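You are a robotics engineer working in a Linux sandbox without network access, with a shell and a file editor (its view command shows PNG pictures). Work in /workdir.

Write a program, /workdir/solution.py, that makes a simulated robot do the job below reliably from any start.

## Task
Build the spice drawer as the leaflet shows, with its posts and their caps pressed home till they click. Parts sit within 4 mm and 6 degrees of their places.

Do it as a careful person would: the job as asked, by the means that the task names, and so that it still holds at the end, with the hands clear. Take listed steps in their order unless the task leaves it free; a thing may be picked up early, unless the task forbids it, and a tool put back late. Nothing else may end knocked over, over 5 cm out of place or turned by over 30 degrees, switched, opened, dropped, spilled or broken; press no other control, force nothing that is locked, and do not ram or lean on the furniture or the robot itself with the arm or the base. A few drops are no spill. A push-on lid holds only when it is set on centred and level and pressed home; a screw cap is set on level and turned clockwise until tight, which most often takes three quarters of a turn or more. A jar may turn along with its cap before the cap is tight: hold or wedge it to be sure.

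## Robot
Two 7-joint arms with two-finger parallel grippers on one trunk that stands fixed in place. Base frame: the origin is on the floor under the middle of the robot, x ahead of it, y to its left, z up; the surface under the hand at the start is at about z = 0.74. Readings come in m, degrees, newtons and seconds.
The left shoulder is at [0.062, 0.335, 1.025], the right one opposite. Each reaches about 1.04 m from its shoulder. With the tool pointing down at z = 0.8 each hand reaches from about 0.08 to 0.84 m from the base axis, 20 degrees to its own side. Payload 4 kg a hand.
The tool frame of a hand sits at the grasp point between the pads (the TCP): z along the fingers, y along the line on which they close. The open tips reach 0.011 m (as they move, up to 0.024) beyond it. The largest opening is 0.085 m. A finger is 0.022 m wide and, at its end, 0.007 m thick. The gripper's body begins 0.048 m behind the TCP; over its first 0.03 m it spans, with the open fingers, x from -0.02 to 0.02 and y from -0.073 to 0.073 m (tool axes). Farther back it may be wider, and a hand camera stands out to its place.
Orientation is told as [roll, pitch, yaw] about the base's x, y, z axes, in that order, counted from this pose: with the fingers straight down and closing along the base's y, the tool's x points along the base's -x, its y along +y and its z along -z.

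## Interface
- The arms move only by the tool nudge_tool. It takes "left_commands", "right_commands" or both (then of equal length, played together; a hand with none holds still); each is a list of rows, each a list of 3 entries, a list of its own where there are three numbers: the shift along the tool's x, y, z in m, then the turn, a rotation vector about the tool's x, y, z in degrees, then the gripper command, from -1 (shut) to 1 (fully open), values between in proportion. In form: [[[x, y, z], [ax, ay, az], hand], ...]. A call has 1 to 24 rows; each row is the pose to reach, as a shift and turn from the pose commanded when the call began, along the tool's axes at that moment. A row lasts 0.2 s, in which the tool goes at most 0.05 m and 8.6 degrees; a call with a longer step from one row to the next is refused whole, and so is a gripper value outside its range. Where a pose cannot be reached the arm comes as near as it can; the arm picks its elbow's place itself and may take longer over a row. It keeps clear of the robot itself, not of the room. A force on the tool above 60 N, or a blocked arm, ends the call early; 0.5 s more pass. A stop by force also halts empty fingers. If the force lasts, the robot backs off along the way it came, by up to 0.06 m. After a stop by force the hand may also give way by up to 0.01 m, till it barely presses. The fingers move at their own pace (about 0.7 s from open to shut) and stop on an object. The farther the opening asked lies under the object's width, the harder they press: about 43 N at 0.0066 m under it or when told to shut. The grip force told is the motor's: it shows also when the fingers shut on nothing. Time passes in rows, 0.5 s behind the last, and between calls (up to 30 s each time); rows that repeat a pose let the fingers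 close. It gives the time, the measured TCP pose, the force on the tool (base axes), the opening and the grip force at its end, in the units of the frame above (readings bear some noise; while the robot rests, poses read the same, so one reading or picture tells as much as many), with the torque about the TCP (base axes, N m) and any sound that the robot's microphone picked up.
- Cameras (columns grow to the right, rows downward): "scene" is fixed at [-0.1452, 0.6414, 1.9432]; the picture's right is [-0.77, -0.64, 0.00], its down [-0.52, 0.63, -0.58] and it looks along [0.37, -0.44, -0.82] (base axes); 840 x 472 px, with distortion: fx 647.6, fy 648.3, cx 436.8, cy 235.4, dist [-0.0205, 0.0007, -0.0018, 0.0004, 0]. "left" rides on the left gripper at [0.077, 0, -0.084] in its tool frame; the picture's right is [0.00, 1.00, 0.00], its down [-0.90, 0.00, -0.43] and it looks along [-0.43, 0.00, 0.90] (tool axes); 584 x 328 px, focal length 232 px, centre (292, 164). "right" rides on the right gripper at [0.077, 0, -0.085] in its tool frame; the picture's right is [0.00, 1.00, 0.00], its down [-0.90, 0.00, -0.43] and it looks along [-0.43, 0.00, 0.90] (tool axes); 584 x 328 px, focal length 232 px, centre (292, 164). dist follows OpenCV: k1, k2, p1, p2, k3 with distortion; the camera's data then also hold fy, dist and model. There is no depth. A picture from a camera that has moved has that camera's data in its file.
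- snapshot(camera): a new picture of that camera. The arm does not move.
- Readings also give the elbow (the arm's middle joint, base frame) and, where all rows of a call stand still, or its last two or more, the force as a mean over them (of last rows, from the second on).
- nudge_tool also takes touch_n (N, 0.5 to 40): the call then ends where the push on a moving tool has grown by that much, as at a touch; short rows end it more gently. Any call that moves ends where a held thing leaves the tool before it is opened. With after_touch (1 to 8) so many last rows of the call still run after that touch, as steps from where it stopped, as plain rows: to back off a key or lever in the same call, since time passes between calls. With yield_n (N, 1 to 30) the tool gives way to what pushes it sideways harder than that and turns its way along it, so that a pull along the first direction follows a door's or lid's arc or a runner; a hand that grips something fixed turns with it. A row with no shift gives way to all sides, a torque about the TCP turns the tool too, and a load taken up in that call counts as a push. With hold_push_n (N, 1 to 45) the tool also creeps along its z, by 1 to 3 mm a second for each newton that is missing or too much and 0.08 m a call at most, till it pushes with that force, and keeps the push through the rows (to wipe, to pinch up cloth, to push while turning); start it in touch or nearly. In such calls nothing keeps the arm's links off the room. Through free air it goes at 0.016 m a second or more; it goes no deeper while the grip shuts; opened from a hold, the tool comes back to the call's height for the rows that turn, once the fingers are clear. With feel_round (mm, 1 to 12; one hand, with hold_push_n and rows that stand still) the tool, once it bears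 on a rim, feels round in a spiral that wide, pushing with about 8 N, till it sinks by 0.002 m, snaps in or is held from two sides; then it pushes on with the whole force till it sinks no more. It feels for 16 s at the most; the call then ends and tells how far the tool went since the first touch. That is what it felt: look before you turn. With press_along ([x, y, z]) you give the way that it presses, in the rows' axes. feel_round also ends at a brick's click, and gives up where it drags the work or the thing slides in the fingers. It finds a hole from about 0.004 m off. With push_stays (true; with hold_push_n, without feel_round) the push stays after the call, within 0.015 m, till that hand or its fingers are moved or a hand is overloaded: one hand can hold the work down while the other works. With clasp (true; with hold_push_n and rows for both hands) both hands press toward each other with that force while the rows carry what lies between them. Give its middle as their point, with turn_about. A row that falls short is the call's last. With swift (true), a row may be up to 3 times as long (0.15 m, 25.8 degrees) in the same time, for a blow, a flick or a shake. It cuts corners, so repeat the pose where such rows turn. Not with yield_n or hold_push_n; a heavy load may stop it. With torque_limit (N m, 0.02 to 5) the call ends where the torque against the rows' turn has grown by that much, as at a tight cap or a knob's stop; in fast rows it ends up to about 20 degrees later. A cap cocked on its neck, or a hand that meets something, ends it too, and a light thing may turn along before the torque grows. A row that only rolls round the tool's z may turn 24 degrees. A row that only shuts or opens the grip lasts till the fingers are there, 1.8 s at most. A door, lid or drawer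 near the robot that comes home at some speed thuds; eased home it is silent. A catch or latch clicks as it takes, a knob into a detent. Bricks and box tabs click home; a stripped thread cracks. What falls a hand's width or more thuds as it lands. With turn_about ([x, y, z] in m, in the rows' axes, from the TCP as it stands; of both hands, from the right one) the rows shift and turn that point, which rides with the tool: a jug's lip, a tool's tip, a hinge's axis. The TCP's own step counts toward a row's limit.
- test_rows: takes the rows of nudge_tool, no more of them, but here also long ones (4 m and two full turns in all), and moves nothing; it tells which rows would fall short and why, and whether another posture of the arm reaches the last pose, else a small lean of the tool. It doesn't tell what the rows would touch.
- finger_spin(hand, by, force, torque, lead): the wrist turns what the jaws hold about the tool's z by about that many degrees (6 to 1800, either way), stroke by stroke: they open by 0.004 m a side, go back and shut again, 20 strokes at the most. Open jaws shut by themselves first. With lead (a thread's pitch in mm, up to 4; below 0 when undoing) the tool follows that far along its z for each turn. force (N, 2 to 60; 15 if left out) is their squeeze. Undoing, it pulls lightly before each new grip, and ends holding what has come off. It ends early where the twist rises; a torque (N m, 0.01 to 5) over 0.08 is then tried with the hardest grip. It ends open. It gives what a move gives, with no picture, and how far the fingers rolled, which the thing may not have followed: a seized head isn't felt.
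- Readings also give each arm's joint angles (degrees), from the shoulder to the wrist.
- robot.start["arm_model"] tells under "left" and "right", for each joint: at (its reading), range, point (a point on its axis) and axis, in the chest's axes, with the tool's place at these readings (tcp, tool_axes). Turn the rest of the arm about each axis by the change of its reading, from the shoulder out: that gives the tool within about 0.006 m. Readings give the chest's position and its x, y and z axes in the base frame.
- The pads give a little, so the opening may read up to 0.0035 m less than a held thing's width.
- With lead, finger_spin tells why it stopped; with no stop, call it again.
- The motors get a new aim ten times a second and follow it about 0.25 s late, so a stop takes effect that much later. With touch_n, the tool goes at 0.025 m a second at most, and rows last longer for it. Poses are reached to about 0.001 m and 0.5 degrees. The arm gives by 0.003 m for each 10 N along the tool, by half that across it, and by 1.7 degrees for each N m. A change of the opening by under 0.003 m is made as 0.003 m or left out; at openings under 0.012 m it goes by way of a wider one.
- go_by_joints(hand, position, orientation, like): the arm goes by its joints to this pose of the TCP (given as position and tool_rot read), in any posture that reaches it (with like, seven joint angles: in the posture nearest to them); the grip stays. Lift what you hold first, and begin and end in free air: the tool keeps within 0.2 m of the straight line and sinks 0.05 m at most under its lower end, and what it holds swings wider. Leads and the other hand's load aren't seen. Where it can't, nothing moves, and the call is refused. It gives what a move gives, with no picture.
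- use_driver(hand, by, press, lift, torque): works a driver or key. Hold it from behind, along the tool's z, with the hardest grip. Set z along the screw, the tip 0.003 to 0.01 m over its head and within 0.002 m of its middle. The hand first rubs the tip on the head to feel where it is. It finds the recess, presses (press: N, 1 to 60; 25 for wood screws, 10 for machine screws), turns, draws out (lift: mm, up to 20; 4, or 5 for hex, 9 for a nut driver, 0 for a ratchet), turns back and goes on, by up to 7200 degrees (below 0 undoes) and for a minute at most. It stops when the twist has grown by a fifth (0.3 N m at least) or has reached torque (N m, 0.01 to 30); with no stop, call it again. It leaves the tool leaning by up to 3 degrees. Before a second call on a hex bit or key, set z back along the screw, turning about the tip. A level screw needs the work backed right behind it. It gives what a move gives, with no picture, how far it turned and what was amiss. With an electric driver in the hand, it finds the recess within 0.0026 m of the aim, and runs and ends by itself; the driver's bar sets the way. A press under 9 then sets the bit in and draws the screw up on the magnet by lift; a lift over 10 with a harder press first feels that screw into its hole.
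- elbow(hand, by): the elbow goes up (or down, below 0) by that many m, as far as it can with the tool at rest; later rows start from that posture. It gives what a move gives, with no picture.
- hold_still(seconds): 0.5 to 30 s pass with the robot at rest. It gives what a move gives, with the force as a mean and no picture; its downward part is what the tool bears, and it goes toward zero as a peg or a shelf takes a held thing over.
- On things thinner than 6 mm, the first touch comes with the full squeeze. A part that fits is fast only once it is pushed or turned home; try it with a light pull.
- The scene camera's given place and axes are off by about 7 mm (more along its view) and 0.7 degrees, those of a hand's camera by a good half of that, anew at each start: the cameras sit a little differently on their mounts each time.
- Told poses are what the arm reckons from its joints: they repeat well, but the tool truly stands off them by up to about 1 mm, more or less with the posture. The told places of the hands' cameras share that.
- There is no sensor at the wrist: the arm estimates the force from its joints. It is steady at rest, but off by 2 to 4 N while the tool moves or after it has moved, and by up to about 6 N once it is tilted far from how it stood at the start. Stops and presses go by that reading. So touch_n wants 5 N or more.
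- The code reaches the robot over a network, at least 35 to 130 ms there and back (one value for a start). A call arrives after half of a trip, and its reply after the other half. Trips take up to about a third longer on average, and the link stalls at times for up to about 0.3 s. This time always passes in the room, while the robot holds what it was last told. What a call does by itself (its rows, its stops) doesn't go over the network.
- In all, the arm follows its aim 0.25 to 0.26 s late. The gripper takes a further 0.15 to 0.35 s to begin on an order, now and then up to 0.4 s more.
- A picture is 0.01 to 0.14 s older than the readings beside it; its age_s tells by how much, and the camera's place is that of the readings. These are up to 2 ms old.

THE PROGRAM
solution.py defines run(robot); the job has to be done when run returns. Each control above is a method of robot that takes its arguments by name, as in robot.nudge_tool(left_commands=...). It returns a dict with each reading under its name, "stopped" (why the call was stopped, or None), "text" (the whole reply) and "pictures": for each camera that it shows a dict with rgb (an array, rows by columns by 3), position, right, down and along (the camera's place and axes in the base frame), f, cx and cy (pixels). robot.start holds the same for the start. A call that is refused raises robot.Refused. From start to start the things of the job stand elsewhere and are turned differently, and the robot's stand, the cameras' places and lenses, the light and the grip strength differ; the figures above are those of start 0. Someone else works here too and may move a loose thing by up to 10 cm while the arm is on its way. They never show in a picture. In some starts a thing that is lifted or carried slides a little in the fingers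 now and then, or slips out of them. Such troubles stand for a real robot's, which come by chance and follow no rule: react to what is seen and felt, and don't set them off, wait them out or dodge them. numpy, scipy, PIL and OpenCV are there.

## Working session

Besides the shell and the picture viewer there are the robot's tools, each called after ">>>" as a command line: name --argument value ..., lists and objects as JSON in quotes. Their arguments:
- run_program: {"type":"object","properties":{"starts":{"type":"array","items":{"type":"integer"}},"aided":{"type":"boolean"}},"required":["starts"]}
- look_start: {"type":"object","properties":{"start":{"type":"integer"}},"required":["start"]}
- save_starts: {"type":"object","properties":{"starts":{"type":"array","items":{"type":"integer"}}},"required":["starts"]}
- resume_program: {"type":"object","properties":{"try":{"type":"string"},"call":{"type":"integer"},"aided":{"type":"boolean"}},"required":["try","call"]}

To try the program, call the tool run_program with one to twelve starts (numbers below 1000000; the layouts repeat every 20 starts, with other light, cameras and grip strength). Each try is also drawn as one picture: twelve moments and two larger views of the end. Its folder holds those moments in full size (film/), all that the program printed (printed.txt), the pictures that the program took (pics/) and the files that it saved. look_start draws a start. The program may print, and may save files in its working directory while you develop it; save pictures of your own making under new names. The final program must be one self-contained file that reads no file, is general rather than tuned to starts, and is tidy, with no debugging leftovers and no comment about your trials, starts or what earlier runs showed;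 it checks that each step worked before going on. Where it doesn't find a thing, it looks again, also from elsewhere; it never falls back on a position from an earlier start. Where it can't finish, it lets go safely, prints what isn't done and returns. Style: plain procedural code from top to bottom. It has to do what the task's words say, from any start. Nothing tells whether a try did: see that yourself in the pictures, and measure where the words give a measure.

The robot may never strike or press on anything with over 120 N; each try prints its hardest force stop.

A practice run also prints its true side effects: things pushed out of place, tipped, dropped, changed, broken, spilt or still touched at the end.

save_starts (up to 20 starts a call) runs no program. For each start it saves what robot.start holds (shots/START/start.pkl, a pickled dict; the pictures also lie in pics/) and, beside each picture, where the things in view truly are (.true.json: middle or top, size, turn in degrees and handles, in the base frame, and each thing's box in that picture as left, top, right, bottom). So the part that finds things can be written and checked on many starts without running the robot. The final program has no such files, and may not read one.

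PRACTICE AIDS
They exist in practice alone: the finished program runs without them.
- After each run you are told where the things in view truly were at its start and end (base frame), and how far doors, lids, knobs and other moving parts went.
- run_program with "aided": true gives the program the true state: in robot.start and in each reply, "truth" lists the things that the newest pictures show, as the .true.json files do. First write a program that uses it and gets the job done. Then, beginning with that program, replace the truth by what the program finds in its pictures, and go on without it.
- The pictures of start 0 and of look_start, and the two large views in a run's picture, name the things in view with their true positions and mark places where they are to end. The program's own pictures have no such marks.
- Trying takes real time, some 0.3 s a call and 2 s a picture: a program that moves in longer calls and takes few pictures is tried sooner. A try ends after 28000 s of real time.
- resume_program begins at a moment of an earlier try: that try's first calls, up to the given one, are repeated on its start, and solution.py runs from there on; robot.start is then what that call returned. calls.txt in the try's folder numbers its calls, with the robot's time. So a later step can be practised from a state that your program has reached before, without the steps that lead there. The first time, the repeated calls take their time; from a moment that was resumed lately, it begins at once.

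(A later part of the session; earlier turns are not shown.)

```bash
cd /workdir && cat src/e_planning.py
```

```text
# ---------------------------------------------------------------- planning

SAFE_Z = 0.87  # above the finished drawer
CLICKING = ("post", "cap")
PANELS = ("front", "back", "side", "short divider", "long divider")
CAP_SEAT = 81.5
HANDOVER_COST = 5


def slot(x, y, z=0, yaw=0):
    return flat_pose(x * MM, y * MM, z * MM, yaw)


STEPS = [  # the leaflet's steps, with the places in the bottom's frame; the front is at -y
    ("post", [slot(a * HOLE_X, b * HOLE_Y) for a, b in CORNERS]),
    ("front", [slot(0, -HOLE_Y)]),
    ("back", [slot(0, HOLE_Y, yaw=180)]),
    ("side", [slot(a * HOLE_X, 0, yaw=90) for a in (-1, 1)]),
    ("short divider", [slot(a * PITCH, 0, yaw=90) for a in (-1, 0, 1)]),
    ("long divider", [slot(0, 0)]),
    ("long rail", [slot(0, b * HOLE_Y, 66) for b in (-1, 1)]),
    ("short rail", [slot(a * HOLE_X, 0, 66, 90) for a in (-1, 1)]),
    ("cap", [slot(a * HOLE_X, b * HOLE_Y, CAP_SEAT) for a, b in CORNERS]),
]


def turns_alike(kind):
    """The turns about the vertical that leave a part as it is."""
    count = {"post": 4, "cap": 4, "front": 1, "back": 1}.get(kind, 2)
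    return [pose(turn=(0, 0, 360 * index / count)) for index in range(count)]


def cloud_below(points):
    """The points and all below them: what a hand can meet that comes from above."""
    drops = np.arange(0, points[:, 2].max() - TABLE_Z, 8 * MM)
    cloud = (points - drops[:, None, None] * [0, 0, 1]).reshape(-1, 3)
    return cloud[cloud[:, 2] > TABLE_Z]


def obstacles(parts):
    clouds = [cloud_below(transform(part.place, part.shape.outline)) for part in parts]
    return np.vstack([np.zeros((0, 3)), *clouds, *world.fixed])


def rack_under(part):
    """Points on the rack that holds a post or panel."""
    half = part.shape.high[0] / MM
    rack = [box(21, 21, (0, 22))] if part.kind == "post" else [
        *(box(half - 20, y, (0, 4)) for y in (5, 15)), *(box((a * (half - 46), a * (half - 30)), 20, (0, 24)) for a in (-1, 1))]
    foot = flat_pose(*part.place[:2, 3], TABLE_Z, yaw_of(part.place))
    return cloud_below(transform(foot, box_edges(rack, shares_for_touching)[0]))


def clearance(tool, opening, cloud):
    points = transform(inverse(tool), cloud)
    points = points[(np.abs(points[:, :2]) < [0.125, 0.095]).all(1) & (points[:, 2] < 0.04)]
    return box_distance(points, hand_boxes(opening)).min() if len(points) else 0.015


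def floor_gap(tool, opening):
    """How far the hand is from the table and from the drawer's bottom."""
    corners, bottom = transform(tool, box_corners(hand_boxes(opening))), world.parts[0]
    return min(corners[:, 2].min() - TABLE_Z,
               box_distance(transform(inverse(bottom.place), corners), bottom.shape.hull).min())


def aloft(tool, grasp):
    """The tool raised until it and the part in its grasp are above everything else."""
    corners = np.vstack([transform(inverse(grasp.tool), grasp.shape.corners), box_corners(hand_boxes(grasp.width))])
    return raised(tool, world.ceiling - transform(tool, corners)[:, 2].min())


def fingers_fit(tool, width, shape):
    """Whether nothing but the pads meets the part itself."""
    distances = box_distance(transform(inverse(tool), shape.outline), hand_boxes(width + MM))
    return distances[:, :2].min() > 0 and distances[:, 2:].min() > 0.4 * MM


def depths_for(kind, height):
    """How far below a part's top the finger tips may go, in mm, best first."""
    if height > 40:
        return {"post": [36, 20, 8], "front": [21]}.get(kind, [32, 24, 17])
    return [min(height - 2, 24)] if height > 8 else [height + 5, height - 1]


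@cache
def grasps_on(kind, face, skew=0):
    """Ways to take a part that has this face up, or a panel that slopes by skew, across its edges.

    Each tells the tool in the part's frame, the width between the pads, and a cost.
    """
    shape, rest = SHAPES[kind], pose(turn=(skew, 0, 0)) @ FACES[face]
    corners = transform(rest, box_corners(shape.hull[:1]))
    middle, size = corners.mean(0), np.ptp(corners, axis=0).round(5)
    slope = shape.hull[0, 1, 2] * abs(np.sin(np.radians(skew)))
    depths, grasps = depths_for(kind, (size[2] - slope) / MM), []
    for heading, offset, depth, tilt in product(
            range(0, 360, 90), (0, 32.5, -32.5, 55, -55, 97, -97), depths, range(-45, 56, 10)):
        length, width = size[1::-1] if heading % 180 else size[:2]
        if width > 0.07 or abs(offset) * MM > 0.4 * length:
            continue
        corner = FINGER_HALF_WIDTH * abs(np.sin(np.radians(tilt)))
        down = slope + depth * MM - corner
        tips = (offset * MM + np.tan(np.radians(tilt)) * down / 2, 0, size[2] / 2 - down)
        tool = flat_pose(*middle, heading) @ tool_pose(tips, 0, tilt) @ pose((0, 0, -finger_reach(width)))
        tool = inverse(rest) @ tool
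        cost = ((offset - 5) / 60) ** 2 + (depths[0] - depth) / 20 + 2 * (corner / (depth * MM)) ** 2 + abs(skew) / 12
        if cost < 8 and fingers_fit(tool, width, shape):
            grasps.append(SimpleNamespace(tool=tool, width=width, cost=cost, shape=shape, face=face, depth=depth * MM))
    return grasps


def grasps_for(part):
    """The grasps on the faces of a part that point upward, each with a lean of the tool and its cost."""
    for face, rest in enumerate(FACES):
        up = rest[:3, :3] @ part.place[2, :3]
        if up[2] < 0.25:
            continue
        slope, grasps, leans = np.degrees(np.arctan2(up[1], up[2])), grasps_on(part.kind, face), [(0, 0)]
        if "rail" in part.kind:
            leans += [(-12, 4), (12, 4)]
        elif part.kind in PANELS and face in (1, 2):
            grasps = grasps + [grasp for skew in (-20, -10, 10, 20) if abs(skew - slope) < 12
                               for grasp in grasps_on(part.kind, face, skew)]
        elif part.kind in PANELS and face in (0, 5):
            leans += [(-lean * np.sign(slope), lean / 15) for lean in (20, 35, 50, 62) if lean < abs(slope) + 5]
        yield from ((grasp, lean, cost) for grasp in grasps for lean, cost in leans)


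def closing(part, grasp, lean):
    """The tool as the fingers close and once they are shut, and the width at which they meet the part.

    With a lean the fingers right the part as they close: a rail rolls between them, and a
    sloping panel is raised about its lower edge.
    """
    tool = part.place @ grasp.tool
    if part.kind not in PANELS or not lean:
        tips = pose((0, 0, finger_reach(grasp.width)))
        tool = raised(tool @ tips @ pose(turn=(lean, 0, 0)) @ inverse(tips),
                      (grasp.width / 2 + 15 * MM) * abs(np.sin(np.radians(lean))))
        return tool, tool, grasp.width
    rest = FACES[grasp.face]
    edges = np.sort(transform(rest, part.shape.hull[0])[:, 2])
    shut, start = (moved_by(part.place @ inverse(rest) @ pose((0, 0, height)), np.array([0, 0, 0, lean, 0, 0])) @ tool
                   for height in edges)
    down_slope = -(part.place @ inverse(rest))[:3, 2] @ start[:3, 1] * grasp.depth / np.cos(np.radians(lean))
    return start @ pose((0, down_slope / 2, 0)), shut, abs(down_slope) + grasp.width / np.cos(np.radians(lean))


def pose_cost(hand, tool, grasp, best_tilt):
    """How awkward it is for the arm to bring the tool down to this pose."""
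    tilt = tilt_of(tool)
    if abs(tilt) > 65 or abs(tool[2, 1]) > 0.82:
        return np.inf
    strain = strain_at(hand, tool)
    if np.isfinite(strain):
        strain = max(strain, strain_at(hand, aloft(tool, grasp)))
    return strain + ((tilt - best_tilt) / 35) ** 2 + max(-tilt, 0) / 10 + 3 * tool[2, 1] ** 2


def way_out(tool):
    """The steepest way up that keeps the pads in their planes."""
    return unit(np.array([0, 0, 1]) - tool[2, 1] * tool[:3, 1])


def room_for(tool, width, cloud):
    """The opening round this width with which the hand fits in here, and a cost for a tight fit."""
    way = [tool] + [shifted(tool, step * way_out(tool)) for step in (0.02, 0.04) if abs(tool[2, 1]) > 0.25]
    for margin, least, cost in (8 * MM, 3 * MM, 0), (4 * MM, 3 * MM, 1), (2.5 * MM, 0, 4):
        opening = min(width + 2 * margin, WIDE_OPEN)
        if floor_gap(tool, opening) > 0 and (gap := min(clearance(each, opening, cloud) for each in way)) > least:
            return opening, cost + max(1 - gap / (10 * MM), 0)
    return None, np.inf


def room_at_source(plan, cloud):
    if plan.lean and clearance(plan.shut, plan.grasp.width, cloud) < 0:
        return None, np.inf
    return room_for(plan.source, plan.span, cloud)


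def room_at_goal(plan, cloud):
    return room_for(plan.goal, plan.grasp.width, cloud)


def changed(plan, **changes):
    return SimpleNamespace(**{**vars(plan), **changes})


def pick_options(part):
    """The grasps that the arms can reach, each with its hand; for a part in hand, just that hold."""
    if world.held and world.held.part is part:
        plan = world.held
        return [changed(plan, source=world.aim[plan.hand], span=plan.grasp.width, lean=0, cost=0, taker=None)]
    options = []
    for hand, (grasp, lean, cost) in product(HANDS, grasps_for(part)):
        source, shut, span = closing(part, grasp, lean)
        cost += grasp.cost + pose_cost(hand, source, grasp, 10)
        cost += sum(np.exp(-(np.linalg.norm(source[:3, 3] - spot) / 0.02) ** 2) for spot in world.missed)
        if cost < 12 and span < 0.072:
            options.append(SimpleNamespace(part=part, hand=hand, grasp=grasp, lean=lean, source=source,
                                           shut=shut, span=span, cost=cost, taker=None))
    return options


def placings(options, target):
    """The ways in which the holds can set their part on the target, cheapest first."""
    plans = []
    for option in options:
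        for turn in turns_alike(option.part.kind):
            tool = target @ turn @ option.grasp.tool
            cost = option.cost + pose_cost(option.hand, tool, option.grasp, 10 if option.part.kind in CLICKING else 15)
            if cost < 14:
                plans.append(changed(option, cost=cost, turn=turn, goal=tool))
    return sorted(plans, key=lambda plan: plan.cost)


def plan_move(options, target, cloud):
    """The cheapest way for one hand to take a part to the target, or None."""
    best = None
    for plan in placings(options, target):
        if best and plan.cost > best.cost:
            break
        plan.opening, at_source = room_at_source(plan, cloud)
        if plan.opening:
            plan.release, at_target = room_at_goal(plan, cloud)
            plan.cost += at_source + at_target + gap_between(plan.source, plan.goal)[1] / 360
            if plan.release and (not best or plan.cost < best.cost):
                best = plan
    return best


def with_room(plans, room_at, cloud):
    """The cheapest of the plans whose hand fits in at one of their poses, with that opening."""
    result = []
    for plan in sorted(plans, key=lambda plan: plan.cost):
        opening, cost = room_at(plan, cloud)
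        if opening:
            result.append(changed(plan, opening=opening, release=opening, cost=plan.cost + cost))
        if len(result) == 150:
            break
    return result


@cache
def hand_points(opening):
    return box_edges(hand_boxes(opening), lambda length: np.linspace(0, 1, int(length / 0.012) + 2))[0]


def passing_opening(plan):
    return plan.grasp.width + 16 * MM


def hands_apart(first, second):
    """Whether one hand can come and go while the other holds the same part."""
    other = inverse(first.grasp.tool) @ second.grasp.tool
    return all(box_distance(transform(pose((0, 0, back)) @ other, hand_points(passing_opening(second))),
                            hand_boxes(passing_opening(first))).min() > 0.012 for back in (0, 0.025, 0.05))


def plan_meeting(giver, taker):
    """A pose of the part in the air at which both arms reach it with ease, each from its side; or None."""
    angles = list(product(range(0, 360, 20), range(-80, 81, 20), range(0, 360, 20)))
    turns = Rotation.from_euler("xyz", angles, degrees=True)
    suits = np.minimum(*(turns.apply(plan.grasp.tool[:3, 2]) @ [0.35, -0.65 * SIDE[plan.hand], -0.65]
                         for plan in (giver, taker)))
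    middle, choices = (giver.grasp.tool[:3, 3] + taker.grasp.tool[:3, 3]) / 2, []
    for turn, x in product(turns[np.argsort(-suits)[:80]].as_rotvec(degrees=True), (0.45, 0.55)):
        meeting = pose((x, 0, 1), turn) @ pose(-middle)
        tools = [meeting @ plan.grasp.tool for plan in (giver, taker)]
        lift = 0.03 + max(aloft(tool, plan.grasp)[2, 3] - tool[2, 3] for tool, plan in zip(tools, (giver, taker)))
        strain = sum(strain_at(plan.hand, raised(each, lift)) for tool, plan in zip(tools, (giver, taker))
                     for each in (tool, backed_off(tool)))
        choices.append((strain, raised(meeting, lift)))
    for strain, meeting in sorted(choices, key=lambda choice: choice[0])[:20]:
        if strain < 5 and way_to_rest_is_clear(giver, taker, meeting) and way_to_rest_is_clear(taker, giver, meeting):
            return meeting
    return None


def way_to_rest_is_clear(leaver, holder, meeting):
    cloud = np.vstack([transform(meeting, holder.grasp.shape.outline), *world.fixed,
                       transform(meeting @ holder.grasp.tool, hand_points(holder.grasp.width))])
    start = backed_off(meeting @ leaver.grasp.tool)
    steps = [start, *route(leaver.hand, start, resting_pose(leaver.hand))]
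    return all(clearance(tool, passing_opening(leaver), cloud) > 0.014
               for first, second in zip(steps, steps[1:]) for tool in line_to(first, second, 0.04))


def plan_handover(options, target, cloud):
    """The cheapest way for one hand to take a part and for the other to set it on the target, or None."""
    part = options[0].part
    holds_on = [SimpleNamespace(part=part, hand=hand, grasp=grasp, cost=grasp.cost, taker=None)
                for hand, grasp in product(HANDS, grasps_on(part.kind, 0))]
    pairs = []
    for hand in HANDS:
        givers = with_room([option for option in options if option.hand == hand], room_at_source, cloud)
        takers = placings([hold for hold in holds_on if hold.hand != hand], target) if givers else []
        pairs += product(givers, with_room(takers, room_at_goal, cloud))
    tried = 0
    for giver, taker in sorted(pairs, key=lambda pair: pair[0].cost + pair[1].cost)[:4000]:
        if hands_apart(giver, taker) and hands_apart(taker, giver):
            if (meeting := plan_meeting(giver, taker)) is not None:
                return changed(giver, taker=taker, meeting=meeting, cost=giver.cost + taker.cost + HANDOVER_COST)
            if (tried := tried + 1) > 25:
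                break
    return None


def cheapest(plans):
    return min(filter(None, plans), key=lambda plan: plan.cost, default=None)


def plan_delivery(part, target):
    """The best way to get a part to the target, with one hand or from hand to hand; or None."""
    options, cloud = pick_options(part), obstacles(all_but(part))
    direct = plan_move(options, target, cloud)
    if not options or direct and direct.cost < HANDOVER_COST + 2:
        return direct
    return cheapest([direct, plan_handover(options, target, cloud)])


def direct_cost(part, targets, cloud):
    options = pick_options(part)
    plan = cheapest(plan_move(options, target, cloud) for target in targets)
    return plan.cost if plan else np.inf


def is_in_the_way(part):
    """Whether a part lies on the drawer's site, or so near that it will be hard to take in its turn."""
    own = transform(inverse(world.site) @ part.place, part.shape.outline) * [1, 1, 0]
    distance = box_distance(own, SHAPES["bottom"].hull).min()
    if not 8 * MM < distance < 0.1:
        return distance < 0.1
    order = [kind for kind, _ in STEPS]
    step = order.index(part.kind)
    others = [new_part(kind, world.site @ place) for kind, places in STEPS[:step] for place in places]
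    others += [other for other in loose() if order.index(other.kind) >= step and other is not part]
    targets = [world.site @ place for place in STEPS[step][1]]
    return direct_cost(part, targets, obstacles([new_part("bottom", world.site), *others])) > 3.5


def room_under(shape, place):
    """How far the part would be from all that is not bare table."""
    cells = np.int32((transform(place, shape.outline[::5])[:, :2] - world.region[0]) / CELL)
    cells = np.clip(cells, 0, np.array(world.room.shape[::-1]) - 1)
    return world.room[cells[:, 1], cells[:, 0]].min()


def plan_parking(part):
    """A way to take the part to a spot on the table from which it is easily built in; or None."""
    options, cloud = pick_options(part), obstacles(all_but(part))
    if not options:
        return None
    drawer = [new_part(kind, world.site @ place) for kind, places in STEPS[:1] + STEPS[6:8] for place in places]
    later = np.vstack([cloud, obstacles(drawer)])
    targets = [world.site @ place for place in dict(STEPS)[part.kind]]
    rest = FACES[cheapest(options).grasp.face]
    rest = raised(rest, TABLE_Z - transform(rest, part.shape.corners)[:, 2].min())
    spots = np.argwhere(world.room[::20, ::20] > 0.02)[:, ::-1] * 20 * CELL + world.region[0]
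    effort = np.linalg.norm(spots - part.place[:2, 3], axis=1) + np.linalg.norm(np.abs(spots) - [0.48, 0.3], axis=1)
    best, tried = None, 0
    for spot, yaw in product(spots[effort.argsort()], range(0, 360, 45)):
        place = flat_pose(*spot, 0, yaw) @ rest
        near = transform(inverse(place), later[np.linalg.norm(later[:, :2] - spot, axis=1) < 0.2])
        if room_under(part.shape, place) < 12 * MM or box_distance(near, part.shape.hull).min(initial=1) < 30 * MM:
            continue
        if plan := plan_move(options, place, cloud):
            plan.place = place
            plan.cost += min(direct_cost(new_part(part.kind, place), targets, later), 2 * HANDOVER_COST)
            best = cheapest([best, plan])
        tried += 1
        if tried > 300 or best and best.cost < cheapest(options).cost + 1 + tried / 10:
            break
    return best


def ways_to_drag(part, cloud):
    """Straight shifts on which a part meets nothing new; first those that end in the open."""
    upright = max((part.place @ inverse(rest) for rest in FACES), key=lambda place: place[2, 2])
    frame = flat_pose(*middle_of(part), yaw_of(upright))
    corners = transform(inverse(frame) @ part.place, part.shape.corners)
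    outline = np.array([[corners.min(0) + 2 * MM, corners.max(0) + [-2 * MM, -2 * MM, 1]]])
    points = transform(inverse(frame), cloud)
    points = points[(points[:, 2] > outline[0, 0, 2]) & (box_distance(points, outline)[:, 0] < 0.25)]
    room = np.minimum(points[:, 2] - outline[0, 0, 2], 0.06) / 2
    apart, ways = box_distance(points, outline)[:, 0] > 0, []
    for angle in np.radians(np.arange(0, 360, 15)):
        for length in np.arange(0.004, 0.2, 0.004):
            shift = length * np.array([np.cos(angle), np.sin(angle), 0])
            gaps, end = box_distance(points - shift, outline)[:, 0], transform(frame, shift)
            if (gaps[apart] < 0).any() or end[0] < min(0.34, frame[0, 3]):
                break
            cost = length / 15 - (gaps - room).min(initial=0.02) + max(np.linalg.norm(end[:2]) - 0.7, 0) / 15
            cost += 0.02 * sum(np.linalg.norm(end - spot) < 0.03 for spot in world.missed)
            if length > 0.02:
                ways.append((cost, end - frame[:3, 3]))
    return [shift for _, shift in sorted(ways, key=lambda way: way[0])], upright


def plan_drag(part):
    """How the shut finger tips can draw a part into the open, pressing on its top; or None."""
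    cloud = obstacles(all_but(part))
    shifts, upright = ways_to_drag(part, cloud)
    body = transform(inverse(upright) @ part.place, part.shape.hull[0])
    middle, half = body.mean(0), np.abs(body[1] - body[0]) / 2
    shares = [(x, y, 1) for x, y in product((0, -0.5, 0.5), repeat=2) if min(half[:2] + (np.array([x, y]) == 0)) > 0.02]
    spots, presses = transform(upright, middle + half * shares), []
    for hand, spot, heading, tilt in product(HANDS, spots, range(0, 360, 30), (0, 15, 30)):
        tool = tool_pose(spot, heading, tilt) @ pose((0, 0, -finger_reach(SHUT)))
        tool = raised(tool, FINGER_HALF_WIDTH * np.sin(np.radians(tilt)))
        cost = max(strain_at(hand, tool), strain_at(hand, raised(tool, 0.14))) + tilt / 15
        if cost < 6 and clearance(tool, SHUT, cloud) > 3 * MM:
            presses.append(SimpleNamespace(hand=hand, source=tool, lever=spot - middle_of(part), cost=cost))
    for shift in shifts[:200]:
        way = unit(shift)
        plans = [changed(each, shift=shift, cost=each.cost + 50 * abs(np.cross(each.lever, way)[2]) - 20 * each.lever @ way)
                 for each in presses]
        for plan in sorted(plans, key=lambda plan: plan.cost)[:40]:
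            goal = shifted(plan.source, shift)
            if strain_at(plan.hand, goal) < 4 and all(
                    clearance(tool, SHUT, cloud) > 3 * MM for tool in line_to(plan.source, goal, 0.012)):
                return plan
    return None


def choose_site():
    """Where the drawer has to be for all walls to be in reach: as near as can be to where it is."""
    bottom = world.parts[0]
    walls = [(pick_options(part), places) for kind, places in STEPS[1:4] for part in loose(kind)[:1]]
    cloud = obstacles([part for part in loose() if part.shape.high[2] > 0.03])
    sites = []
    for pull, turn in sorted(product((0, 15, 30, 44), (0, -5, 5, -10, 10)),
                             key=lambda move: move[0] + 5 * abs(move[1])):
        site = shifted(bottom.place, (-pull * MM, 0, 0)) @ pose(turn=(0, 0, turn))
        if sites and box_distance(transform(inverse(site), cloud), bottom.shape.hull).min() < 8 * MM:
            continue
        plans = [plan_move(options, site @ place, cloud[:0]) for options, places in walls for place in places]
        costs = [plan.cost if plan else 20 for plan in plans]
        sites.append((sum(costs), site))
        if max(costs, default=0) < 2.5:
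            return site
    return min(sites, key=lambda entry: entry[0])[1]


def arm_points(hand, tool):
    """Points along the arm that holds its tool so."""
    shoulder, lengths = world.arms[hand]
    wrist = tool[:3, 3] - lengths[2] * tool[:3, 2]
    elbow = (shoulder + wrist) / 2 + [0, 0.1 * SIDE[hand], 0.25]
    return np.vstack([np.linspace(elbow, wrist, 6), np.linspace(wrist, tool[:3, 3], 6),
                      transform(tool, CAMERA_IN_TOOL)])


def blur_from(hand, tool, part, worker):
    """How vaguely the camera of this tool would show how the part sits in the worker's fingers."""
    last = world.last_view[hand]
    view = SimpleNamespace(**vars(last))
    view.told = tool @ inverse(last.tool) @ last.told
    view.hands = [(tool, hand_boxes(WIDE_OPEN)[:11]), (worker, hand_boxes(opening_of(OTHER[hand])))]
    points, directions = visible_edges(view, [(part.shape, part.place)], blockers_but(world.held.part))
    if len(points) < 20:
        return np.inf
    _, normals, jacobian = edge_geometry(view, points, directions, worker)
    rows = np.einsum("ni,nij->nj", normals, jacobian)[:, [0, 2, 4]] * [1, 1, 1 / np.radians(part.shape.high.max())]
    return np.sqrt(len(part.shape.points) * np.trace(np.linalg.inv(rows.T @ rows + np.eye(3)))) / (5 * MM)


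def arm_gap(hand, tool):
    """How far the arm would be from the other one."""
    others = arm_points(OTHER[hand], world.aim[OTHER[hand]])
    return np.linalg.norm(arm_points(hand, tool)[:, None] - others, axis=2).min()


def watching_poses(hand, part):
    """Where the free hand can watch the other one at work, best first."""
    middle, worker, choices = middle_of(part), world.aim[OTHER[hand]], []
    for bearing, (out, up), lean, heading in product(
            range(0, 360, 30), ((0.21, 0.15), (0.28, 0.17), (0.26, 0.26)), (25, 50), range(0, 360, 45)):
        stand = flat_pose(*middle, bearing) @ pose((out, 0, up), (0, lean, 0))
        tool = stand @ tool_pose((0, 0, 0), heading, 10) @ pose(-CAMERA_IN_TOOL)
        if tool[2, 3] < world.ceiling + 0.02 or tool[0, 3] < 0.2 or (gap := arm_gap(hand, tool)) < 0.16:
            continue
        if (strain := strain_at(hand, tool)) < 1.5:
            crossing = max((middle[1] - stand[1, 3]) * SIDE[hand], 0)
            choices.append((blur_from(hand, tool, part, worker) + strain / 2 + 5 * crossing + 10 * max(0.2 - gap, 0)
                            + gap_between(world.aim[hand], tool)[1] / 300, tool))
    cloud = obstacles(world.parts)
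    for cost, tool in sorted(choices, key=lambda choice: choice[0])[:30]:
        way = line_to(world.aim[hand], tool, 0.05)
        if np.isfinite(cost) and clearance(tool, opening_of(hand), cloud) > 0.014 and all(
                arm_gap(hand, step) > 0.14 for step in way[len(way) // 3:]):
            debug("  watch", cost, tool[:3, 3])
            yield tool
```

```bash
cd /workdir && cat src/f_handling.py src/g_main.py
```

```text
# ---------------------------------------------------------------- handling

GUIDES = {  # how far above its seat a part meets each thing that guides it, in mm
    "post": [12], "front": [92], "back": [92], "side": [92], "short divider": [66, 59],
    "long divider": [66, 58, 29], "long rail": [26], "short rail": [26], "cap": [92 - CAP_SEAT]}
NUDGES = [  # along and across the part in mm, and about the vertical in mm at its ends
    (0, 0, 0), (0, 0, 0), (0, 1, 0), (0, -1, 0), (1, 0, 0), (-1, 0, 0), (0, 0, 1), (0, 0, -1),
    (1.5, 1.5, 0), (-1.5, -1.5, 0), (1.5, -1.5, 0), (-1.5, 1.5, 0), (0, 2.2, 0), (0, -2.2, 0)]


def use_hand(hand):
    go_to_rest(OTHER[hand])
    world.busy = hand


def rise(hand, height):
    """Straight up, until the TCP is at this height."""
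    if height > world.aim[hand][2, 3]:
        move(hand, raised(world.aim[hand], height - world.aim[hand][2, 3]), 0.02)


def beside(hand, tool):
    """A pose from which the camera sees the side of what is under the tool."""
    choices = [shifted(tool, side * 0.08 * tool[:3, 1] + [0, 0, 0.02]) for side in (-1, 1)]
    return min(choices, key=lambda choice: min(strain_at(hand, choice), 20) + 5 * choice[0, 3])


def is_there(part, views):
    """Whether the views show a loose part about where it is thought to be; corrects its pose."""
    result = refit(part, views, np.array([8, 5, 0, 4]) * MM)
    newest = refit(new_part(part.kind, result.place), views[-1:], np.zeros(4), part)
    least = 0.4 - 0.03 * world.troubles
    debug("  confirm", part.kind, result.share, result.count, (result.place[:3, 3] - part.place[:3, 3]) * 1e3)
    if result.share < least or newest.count > 20 and newest.share < least - 0.1:
        debug("NOTE gone", result.share, newest.share)
        return False
    part.place = result.place
    return True


def confirm(part, views):
    if not is_there(part, views):
        lose(part)
        raise Trouble(f"the {part.kind} is not where it was", middle_of(part))


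def fit_drawer(views, near, spread, guess=np.eye(4)):
    """The motion that makes the drawer, after a first guess at it, match the views."""
    result = fit([(part.shape, guess @ part.place) for part in built()], guess @ near, views, blockers_but(*built()),
                 [5 * MM, 5 * MM, 0, 0, 0, 1.5], spread, 1)
    debug("  drawer", views[0].hand, result.share, result.count, (result.motion @ guess @ near - near)[:3, 3] * 1e3, turn_of(result.motion @ guess))
    if result.share < 0.32:
        raise Trouble("the drawer is not where it was", world.parts[0].place[:3, 3])
    return result.motion @ guess


def move_drawer(motion):
    for part in built():
        part.place = motion @ part.place


def refit_drawer(views, near, guess=np.eye(4)):
    """Correct the drawer's pose to what the views show."""
    move_drawer(fit_drawer(views, near, [3 * MM, 3 * MM, 1e-5, 1e-3, 1e-3, 1], guess))


def side_view(hand, near):
    """A view of the watching hand, with its camera's pose corrected to agree with the drawer."""
    view = take_view(hand)
    view.told = inverse(fit_drawer([view], near, [3 * MM, 3 * MM, MM, 0.1, 0.1, 1])) @ view.told
    return view


def pick(plan):
    """Look at the part while the hand comes down on it, grip it and lift it."""
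    part, hand, grasp = plan.part, plan.hand, plan.grasp
    use_hand(hand)
    set_fingers(hand, plan.opening)
    above = aloft(plan.source, grasp)
    views = [look_from(hand, beside(hand, above))]
    confirm(part, views)
    travel(hand, above)
    views.append(take_view(hand))
    confirm(part, views)
    source = closing(part, grasp, plan.lean)[0]
    out = way_out(source)
    over = transform(part.place, part.shape.corners)[:, 2].max() + 35 * MM - source[2, 3]
    world.missed.append(source[:3, 3])
    if not move(hand, shifted(source, over * out), 0.005, touch=9):
        raise Trouble(f"something is in the way of the {part.kind}")
    confirm(part, views + [take_view(hand)])
    source, shut, _ = closing(part, grasp, plan.lean)
    move(hand, shifted(source, over * out))
    if not move(hand, shifted(source, 8 * MM * out), 0.004, touch=9):
        raise Trouble(f"something is in the way of the {part.kind}")
    if not move(hand, source, 0.003, touch=7):
        move(hand, shifted(world.aim[hand], (2.5 * MM + (measured(hand) - world.aim[hand])[:3, 3] @ out) * out))
    set_fingers(hand, SHUT)
    for _ in range(3):
        if gap_between(source, shut)[0] > MM and not move(hand, shut, 0.002):
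            debug("  scoop", opening_of(hand) * 1e3, force_on(hand))
            continue
        break
    miss = inverse(shut) @ measured(hand)
    debug("  gripped", opening_of(hand) * 1e3, miss[:3, 3] * 1e3, turn_of(miss), force_on(hand))
    if not grips(plan):
        lose(part)
        raise Trouble(f"the fingers have missed the {part.kind}")
    world.missed.pop()
    world.finds = []
    plan.grasp = changed(grasp, tool=grasp.tool @ pose(miss[:3, 3] * [1, 0, 1], turn_of(miss) * [0, 1, 0]))
    world.held = plan
    rise(hand, aloft(shut, grasp)[2, 3])


def fit_hold(plan, views, along, up, pitch):
    """Correct the part's pose in the fingers, searching so far in the plane of the pads."""
    part, tool = plan.part, measured(plan.hand)
    pads = tool @ pose((0, 0, 8 * MM), (0, -tilt_of(tool), 0))
    result = fit([(part.shape, part.place)], pads, views, blockers_but(part), [along, 0, up, 0, pitch, 0],
                 [2 * MM if along else 0.2 * MM, 0.5 * MM, 2 * MM, 0.3, 0.5, 0.2], 5)
    step = inverse(pads) @ result.motion @ pads
    debug("  hold", result.share, result.count, step[:3, 3] * 1e3, turn_of(step))
    part.place = result.motion @ part.place
    plan.grasp = changed(plan.grasp, tool=inverse(part.place) @ tool)
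    return result.share


def look_at_hold(plan, near, guided=False):
    """See with both cameras where the drawer is and how the part sits in the fingers."""
    own = take_view(plan.hand)
    refit_drawer([own], near)
    side = side_view(OTHER[plan.hand], near)
    fit_hold(plan, [side], 0 if guided else 10 * MM, 10 * MM, 7)
    if fit_hold(plan, [own, side], 0 if guided else 3 * MM, 3 * MM, 1.5) < 0.35:
        raise Trouble(f"the {plan.part.kind} has shifted in the fingers")
    note("hold", plan.part)


def hand_over(giver):
    """Pass the part to the other hand in the air."""
    part, taker = giver.part, giver.taker
    go_to_rest(taker.hand)
    travel(giver.hand, giver.meeting @ giver.grasp.tool)
    set_fingers(taker.hand, passing_opening(taker))
    try:
        travel(taker.hand, backed_off(part.place @ taker.grasp.tool))
        fit_hold(giver, [take_view(hand) for hand in HANDS], 10 * MM, 10 * MM, 7)
        move(taker.hand, backed_off(part.place @ taker.grasp.tool))
        if not move(taker.hand, part.place @ taker.grasp.tool, 0.005, touch=9):
            raise Trouble(f"the other hand cannot get at the {part.kind}")
        set_fingers(taker.hand, SHUT)
        debug("  taken", opening_of(taker.hand) * 1e3, force_on(taker.hand), force_on(giver.hand))
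        if not grips(taker):
            raise Trouble(f"the other hand has missed the {part.kind}")
        world.held, world.busy = taker, taker.hand
    finally:
        empty = giver if holds(taker.hand) else taker
        set_fingers(empty.hand, passing_opening(empty))
        move(empty.hand, backed_off(world.aim[empty.hand]), 0.015)
        go_to_rest(empty.hand)


def start_watching(hand, part):
    for tool in watching_poses(hand, part):
        return travel(hand, tool)
    raise Trouble("the free hand finds no place to look from")


def sink(hand, height, touch):
    """Straight down until the TCP is at this height or meets something. Tells how far off it ends."""
    for _ in range(2):
        move(hand, raised(world.aim[hand], height - measured(hand)[2, 3]), 0.003, touch)
        debug("  sunk", (measured(hand)[2, 3] - height) * 1e3, force_on(hand), world.reading[hand + "_moment"])
        if measured(hand)[2, 3] - height < 2.5 * MM:
            break
    return measured(hand)[2, 3] - height


def misfit(part, target):
    """How far the part's corners are from where they should be."""
    corners = part.shape.corners
    return np.linalg.norm(transform(part.place, corners) - transform(target, corners), axis=1).max()


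def lower(plan, place, nudge):
    """Bring the part down its guides, looking behind each one. Tells whether it reached its seat."""
    part, hand, bottom = plan.part, plan.hand, world.parts[0]
    guides = np.array(GUIDES[part.kind]) * MM
    for _ in range(4):
        hover = raised(bottom.place @ place, guides[0] + 9 * MM)
        if not move(hand, hover @ plan.grasp.tool, 0.005, touch=9):
            raise Trouble(f"something is in the way of the {part.kind}")
        look_at_hold(plan, bottom.place @ place)
        if misfit(part, raised(bottom.place @ place, guides[0] + 9 * MM)) < 3 * MM:
            break
    along, across, turn = np.array(nudge) * MM
    target = bottom.place @ place @ pose((along, across, 0), (0, 0, np.degrees(turn / max(part.shape.high[0], 0.05))))
    move(hand, raised(target, guides[0] + 3 * MM) @ plan.grasp.tool)
    debug("  line")
    for level in [*np.maximum(guides - 6.5 * MM, 3 * MM), 0]:
        touch = 8 if level > guides[0] - 10 * MM else 12
        left = sink(hand, (target @ plan.grasp.tool)[2, 3] + level - MM * (level == 0), touch)
        if part.kind in CLICKING:
            return left < 2.5 * MM
        look_at_hold(plan, target, guided=True)
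        debug("  level", level * 1e3, left * 1e3, misfit(part, raised(target, level)) * 1e3)
        if misfit(part, raised(target, level)) > 3.5 * MM:
            return False
    return True


def press(hand):
    """Push straight down, harder and harder, until it clicks."""
    spot = measured(hand)[:3, 3]
    for _ in range(24):
        if world.clicked or force_on(hand)[2] > 50:
            break
        drift = (measured(hand)[:3, 3] - spot) * [1, 1, 0]
        move(hand, shifted(world.aim[hand], -0.7 * drift - [0, 0, 2.5 * MM]))
        debug("  press", (measured(hand)[:3, 3] - spot) * 1e3, force_on(hand), world.clicked)
    move(hand, measured(hand))
    return world.clicked


def let_go(plan, opening):
    world.held = None
    set_fingers(plan.hand, opening)
    rise(plan.hand, aloft(world.aim[plan.hand], plan.grasp)[2, 3])


def count_as_built(part, place):
    """Take a part for being in this place of the drawer, but for the play that it has there."""
    seat = world.parts[0].place @ place
    play = np.array([0, 0, 0] if part.kind in CLICKING else [3.2, 0.6, 0]) * MM
    part.place = seat @ pose(np.clip((inverse(seat) @ part.place)[:3, 3], -play, play))
    part.built, part.checked, part.slot = True, False, place


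def sits_well(part, views, along):
    """Whether the views show a part in its place; it is sought so far along its length.

    One that has been seen there before is only doubted if it is plainly gone.
    """
    result = refit(part, views, np.array([along, MM, 4 * MM * (not part.checked), MM]))
    miss = inverse(world.parts[0].place @ part.slot) @ result.place
    debug("  placed", part.kind, result.share, result.count, miss[:3, 3] * 1e3, turn_of(miss))
    if result.share < 0.3 or np.abs(miss[1:3, 3]).max() > 3.5 * MM:
        return part.checked and (result.share > 0.15 or result.count < 300)
    part.place = result.place
    count_as_built(part, part.slot)
    part.checked = True
    return True


def insert(plan, place):
    """Carry the part to its place in the drawer, and set it in."""
    part, hand, watcher = plan.part, plan.hand, OTHER[plan.hand]
    bottom, place = world.parts[0], place @ plan.turn
    clear = (GUIDES[part.kind][0] + 9) * MM
    travel(hand, aloft(bottom.place @ place @ plan.grasp.tool, plan.grasp))
    start_watching(watcher, changed(part, place=raised(bottom.place @ place, clear)))
    look_at_hold(plan, bottom.place @ place)
    world.clicked = False
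    for nudge in NUDGES:
        if lower(plan, place, nudge) and (part.kind not in CLICKING or press(hand)):
            break
        rise(hand, (bottom.place @ place @ plan.grasp.tool)[2, 3] + clear)
    else:
        raise Trouble(f"the {part.kind} does not go in")
    count_as_built(part, place)
    let_go(plan, plan.release)
    own = take_view(hand)
    refit_drawer([own], part.place)
    if not sits_well(part, [own, side_view(watcher, part.place)], 0):
        raise Trouble(f"the {part.kind} does not sit in its place", middle_of(part))
    note("placed", part)
    go_to_rest(watcher)


def drag(part):
    """Draw a part that cannot be gripped into the open. It has to be found again afterwards."""
    if plan := plan_drag(part):
        hand = plan.hand
        debug("NOTE drag", part.kind, hand, plan.cost, middle_of(part), plan.shift, plan.lever, heading_of(plan.source), tilt_of(plan.source))
        use_hand(hand)
        set_fingers(hand, SHUT)
        above = raised(plan.source, max(world.ceiling + 0.04 - plan.source[2, 3], 0.04))
        travel(hand, above)
        world.missed.append(middle_of(part) + plan.shift)
        if move(hand, raised(plan.source, 0.02), 0.005, touch=9):
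            move(hand, raised(plan.source, -0.012), 0.002, touch=6)
            debug("  pressed", (measured(hand) - plan.source)[:3, 3] * 1e3, force_on(hand))
            follow(hand, [world.aim[hand]] * 15, hold_push_n=8)
            follow(hand, line_to(world.aim[hand], shifted(world.aim[hand], plan.shift), 0.004), hold_push_n=8)
            debug("  dragged", (measured(hand) - plan.source)[:3, 3] * 1e3, force_on(hand))
            part.place = shifted(part.place, plan.shift)
        rise(hand, above[2, 3])
    lose(part)
    raise Trouble(f"the {part.kind} cannot be gripped where it lies", middle_of(part))


def park(part):
    """Set a part down on a free spot of the table."""
    plan = plan_parking(part)
    if not plan and world.held:
        raise Trouble(f"the {part.kind} cannot be put aside")
    if not plan:
        drag(part)
    debug("park", part.kind, plan.hand, plan.cost, part.place[:2, 3], plan.place[:2, 3], yaw_of(plan.place))
    if not world.held:
        pick(plan)
    hand, seat = plan.hand, plan.place @ plan.turn @ plan.grasp.tool
    use_hand(hand)
    travel(hand, aloft(seat, plan.grasp))
    arrived = move(hand, raised(seat, 8 * MM), 0.005, touch=9)
    if arrived:
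        move(hand, raised(seat, -2 * MM), 0.002, touch=5)
    move(hand, raised(world.aim[hand], measured(hand)[2, 3] - world.aim[hand][2, 3]))
    let_go(plan, plan.release)
    part.checked = True
    if not arrived:
        raise Trouble(f"the {part.kind} has come down on something")
    part.place = plan.place @ plan.turn
    part.vague = is_astray(part)


def pull_drawer():
    """Draw the drawer to its site by one of its posts."""
    bottom, plans = world.parts[0], []
    motion = world.site @ inverse(bottom.place)
    for post in built(*CLICKING):
        options = [changed(option, cost=option.cost + 5 * post.place[0, 3]
                           + strain_at(option.hand, motion @ option.source)) for option in pick_options(post)]
        plans += with_room([option for option in options if option.cost < 12], room_at_source, obstacles(all_but(post)))
    if plan := cheapest(plans):
        hand, post = plan.hand, plan.part
        use_hand(hand)
        set_fingers(hand, plan.opening)
        refit_drawer([look_from(hand, aloft(plan.source, plan.grasp))], post.place)
        source = post.place @ plan.grasp.tool
        if not move(hand, source, 0.005, touch=9):
            raise Trouble("something is in the way of the post")
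        set_fingers(hand, SHUT)
        start = measured(hand)
        for step in line_to(world.aim[hand], world.site @ inverse(bottom.place) @ source, 0.008):
            move(hand, step, 0.002)
            debug("  pull", (measured(hand) - start)[:3, 3] * 1e3, turn_of(measured(hand) @ inverse(start)), force_on(hand), world.reading[hand + "_moment"])
            if np.linalg.norm(force_on(hand)) > 30:
                break
        move(hand, measured(hand))
        moved = measured(hand) @ inverse(start) @ post.place
        move_drawer(flat_pose(*moved[:2, 3], post.place[2, 3], yaw_of(moved)) @ inverse(post.place))
        let_go(plan, plan.opening)
    world.site = bottom.place


# ---------------------------------------------------------------- the job


def start_up(robot):
    vars(world).update(robot=robot, reading=robot.start, parts=[], lost=[], fixed=[], missed=[], finds=[], held=None,
                       busy="left", clicked=False, searched=False, troubles=0, ceiling=SAFE_Z, site=None)
    world.aim = {hand: measured(hand) for hand in HANDS}
    world.asked = {hand: WIDE_OPEN for hand in HANDS}
    world.arms = {hand: arm_geometry(robot.start, hand) for hand in HANDS}
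    world.camera_fix = {hand: np.eye(4) for hand in HANDS}
    world.white = {hand: np.float32([175, 158, 140]) for hand in HANDS}


def take_stock():
    """Find the bottom, all parts, and what else is on the table."""
    views = []
    for hand in HANDS[::-1]:
        use_hand(hand)
        place, seen = survey(hand)
        views += seen
    if place[0, 1] < 0:
        place = place @ pose(turn=(0, 0, 180))
    world.parts = [changed(new_part("bottom", place), built=True)]
    region = place[:2, 3] + [[-0.32, -0.72], [0.4, 0.72]]
    for kind in COUNTS:
        find_upright(kind, views, region)
    map_table(views, region)
    world.site = choose_site()
    debug("site", (world.site - world.parts[0].place)[:3, 3], yaw_of(world.site))


def open_places():
    """The kinds and places that are still to be filled, in the leaflet's order, the far ones first."""
    return [(kind, place) for kind, places in STEPS
            for place in sorted(places, key=lambda place: -(world.site @ place)[0, 3])
            if not any(gap_between(part.slot, place)[0] < 0.02 for part in built(kind))]


def fitted_place(kind, place):
    """The dividers follow the ribs, wherever the front and the back have come to sit."""
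    if "divider" not in kind:
        return place
    into = inverse(world.parts[0].place)
    front, back = ((into @ built(wall)[0].place)[0, 3] for wall in ("front", "back"))
    turn = -np.degrees((back - front) / (2 * HOLE_Y * MM)) * (kind == "short divider")
    return shifted(place, ((front + back) / 2, 0, 0)) @ pose(turn=(0, 0, turn))


def find_lost(views, point):
    """Bring the lost parts that the views show back among the known ones."""
    lines = lines_in_space(views) if world.lost else []
    for part in sorted(world.lost, key=lambda part: -part.shape.high[0]):
        if (place := find_anywhere(part, lines, views, point)) is None:
            continue
        world.lost = [other for other in world.lost if other is not part]
        sunk = TABLE_Z - transform(place, part.shape.corners)[:, 2].min()
        part = new_part(part.kind, raised(place, np.clip(sunk, 0, 2 * MM)))
        part.vague = is_astray(part) and np.linalg.norm((middle_of(part) - point)[:2]) > 0.06
        world.parts.append(part)
        world.finds.append(middle_of(part))
        debug("NOTE found", part.kind, middle_of(part), part.place[2, :3], yaw_of(part.place))
        for (kind, seat), turn in product(open_places(), turns_alike(part.kind)):
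            if kind == part.kind and kind not in CLICKING and misfit(part, world.parts[0].place @ seat @ turn) < 4 * MM:
                count_as_built(part, seat @ turn)


def look_again(point):
    """Look closely round a point, and bring what is known of the drawer and the parts up to date."""
    hand = OTHER[world.held.hand] if world.held else "left" if point[1] > 0 else "right"
    use_hand(hand)
    set_fingers(hand, WIDE_OPEN)
    views, bottom = look_round(hand, point), world.parts[0]
    if len(views) < 3:
        return
    if np.linalg.norm((bottom.place[:3, 3] - point)[:2]) < 0.25:
        try:
            refit_drawer(views, bottom.place)
        except Trouble:
            refit_drawer(views, bottom.place, drawer_guess(views))
    find_lost(views, point)
    doubted = [part for part in world.parts[1:] if np.linalg.norm((middle_of(part) - point)[:2]) < 0.16
               and not (part.built and part.kind in CLICKING or world.held and world.held.part is part)]
    gone = [part for part in doubted if not (sits_well(part, views, 4 * MM) if part.built else is_there(part, views))]
    for part in gone:
        lose(part)
    if gone:
        find_lost(views, point)
    standing = all_but(world.held.part) if world.held else world.parts
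    world.ceiling = max(SAFE_Z, *(transform(part.place, part.shape.corners)[:, 2].max() + 0.014 for part in standing))


def search():
    """Look for the lost parts all over the table, first near where they were last."""
    last = middle_of(world.lost[0])
    spots = [np.array([x, y, TABLE_Z]) for x in (0.36, 0.52, 0.68) for y in np.arange(-0.54, 0.55, 0.18)]
    for spot in sorted([last, *spots], key=lambda spot: np.linalg.norm(spot - last)):
        if world.lost:
            look_again(spot)
    world.searched = True


def track_down(kind):
    """Search for what is lost, and see from nearer what has only been seen from aside."""
    if world.lost and not (world.searched and loose(kind)):
        search()
    for part in loose():
        if part.vague:
            lose(part)
            look_again(middle_of(part))


def make_room(kind):
    """Park the other kinds of parts that are in the drawer's way, and draw it to its site."""
    for part in loose():
        if part.kind != kind and not part.checked:
            if is_in_the_way(part):
                park(part)
            part.checked = True
    distance, angle = gap_between(world.site, world.parts[0].place)
    if built("post") and (distance > 0.012 or angle > 4):
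        pull_drawer()
        look_again(world.site[:3, 3])


def build_in(kind):
    """Set one part of this kind into the drawer; one that has fallen goes first."""
    places = [fitted_place(kind, place) for other, place in open_places() if other == kind]
    parts = [world.held.part] if world.held else list(filter(is_astray, loose(kind))) or loose(kind)
    for place in places:
        target = world.parts[0].place @ place
        if plan := cheapest(plan_delivery(part, target) for part in parts):
            break
    else:
        if parts and (world.troubles or is_astray(parts[0])):
            park(parts[0])
        raise Trouble(f"no {kind} can be brought to its place", world.parts[0].place[:3, 3])
    debug("BUILD", kind, plan.hand, plan.cost, plan.part.place[:2, 3], "to", target[:2, 3], "heading", heading_of(plan.source),
          "tilt", tilt_of(plan.source), plan.grasp.tool[:3, 3] * 1e3, plan.opening, "HANDOVER" if plan.taker else "")
    if world.held:
        world.held = plan
    else:
        pick(plan)
    use_hand(plan.hand)
    if plan.taker:
        hand_over(plan)
    insert(world.held, place)


def stand_back():
    """Bring both hands up and away; only a part that is properly held stays in the fingers."""
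    for hand in sorted(HANDS, key=lambda hand: hand == world.busy):
        if not holds(hand) and world.asked[hand] == SHUT:
            set_fingers(hand, min(opening_of(hand) + 0.01, WIDE_OPEN))
        rise(hand, aloft(world.aim[hand], world.held.grasp)[2, 3] if holds(hand) else world.ceiling + 0.04)
        go_to_rest(hand)


def next_step():
    """Do the next thing that is due."""
    if world.site is None:
        take_stock()
    if world.held and (world.troubles > 2 or world.held.part.kind != open_places()[0][0]):
        park(world.held.part)
    if not world.held:
        track_down(open_places()[0][0])
        make_room(open_places()[0][0])
    kind = open_places()[0][0]
    checkpoint()
    build_in(kind)
    if kind in ("front", "back") or not open_places():
        look_again(world.parts[0].place[:3, 3])


def assemble():
    """Go step by step; after a trouble stand back, look again and go on. Tells why it gave up."""
    reason = point = None
    for _ in range(80):
        try:
            if reason:
                stand_back()
                if world.parts:
                    look_again(point)
            if world.parts and not open_places():
                return None
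            next_step()
            reason, world.troubles = None, 0
        except Trouble as trouble:
            reason, point = (*trouble.args, measured(world.busy)[:3, 3])[:2]
            debug("TROUBLE", reason, point)
            world.troubles += 1
            if world.troubles > 7:
                break
    return reason or "parts keep coming out of their places"


def job():
    reason = assemble()
    if world.held:
        park(world.held.part)
    stand_back()
    if reason:
        raise RuntimeError(reason)
```

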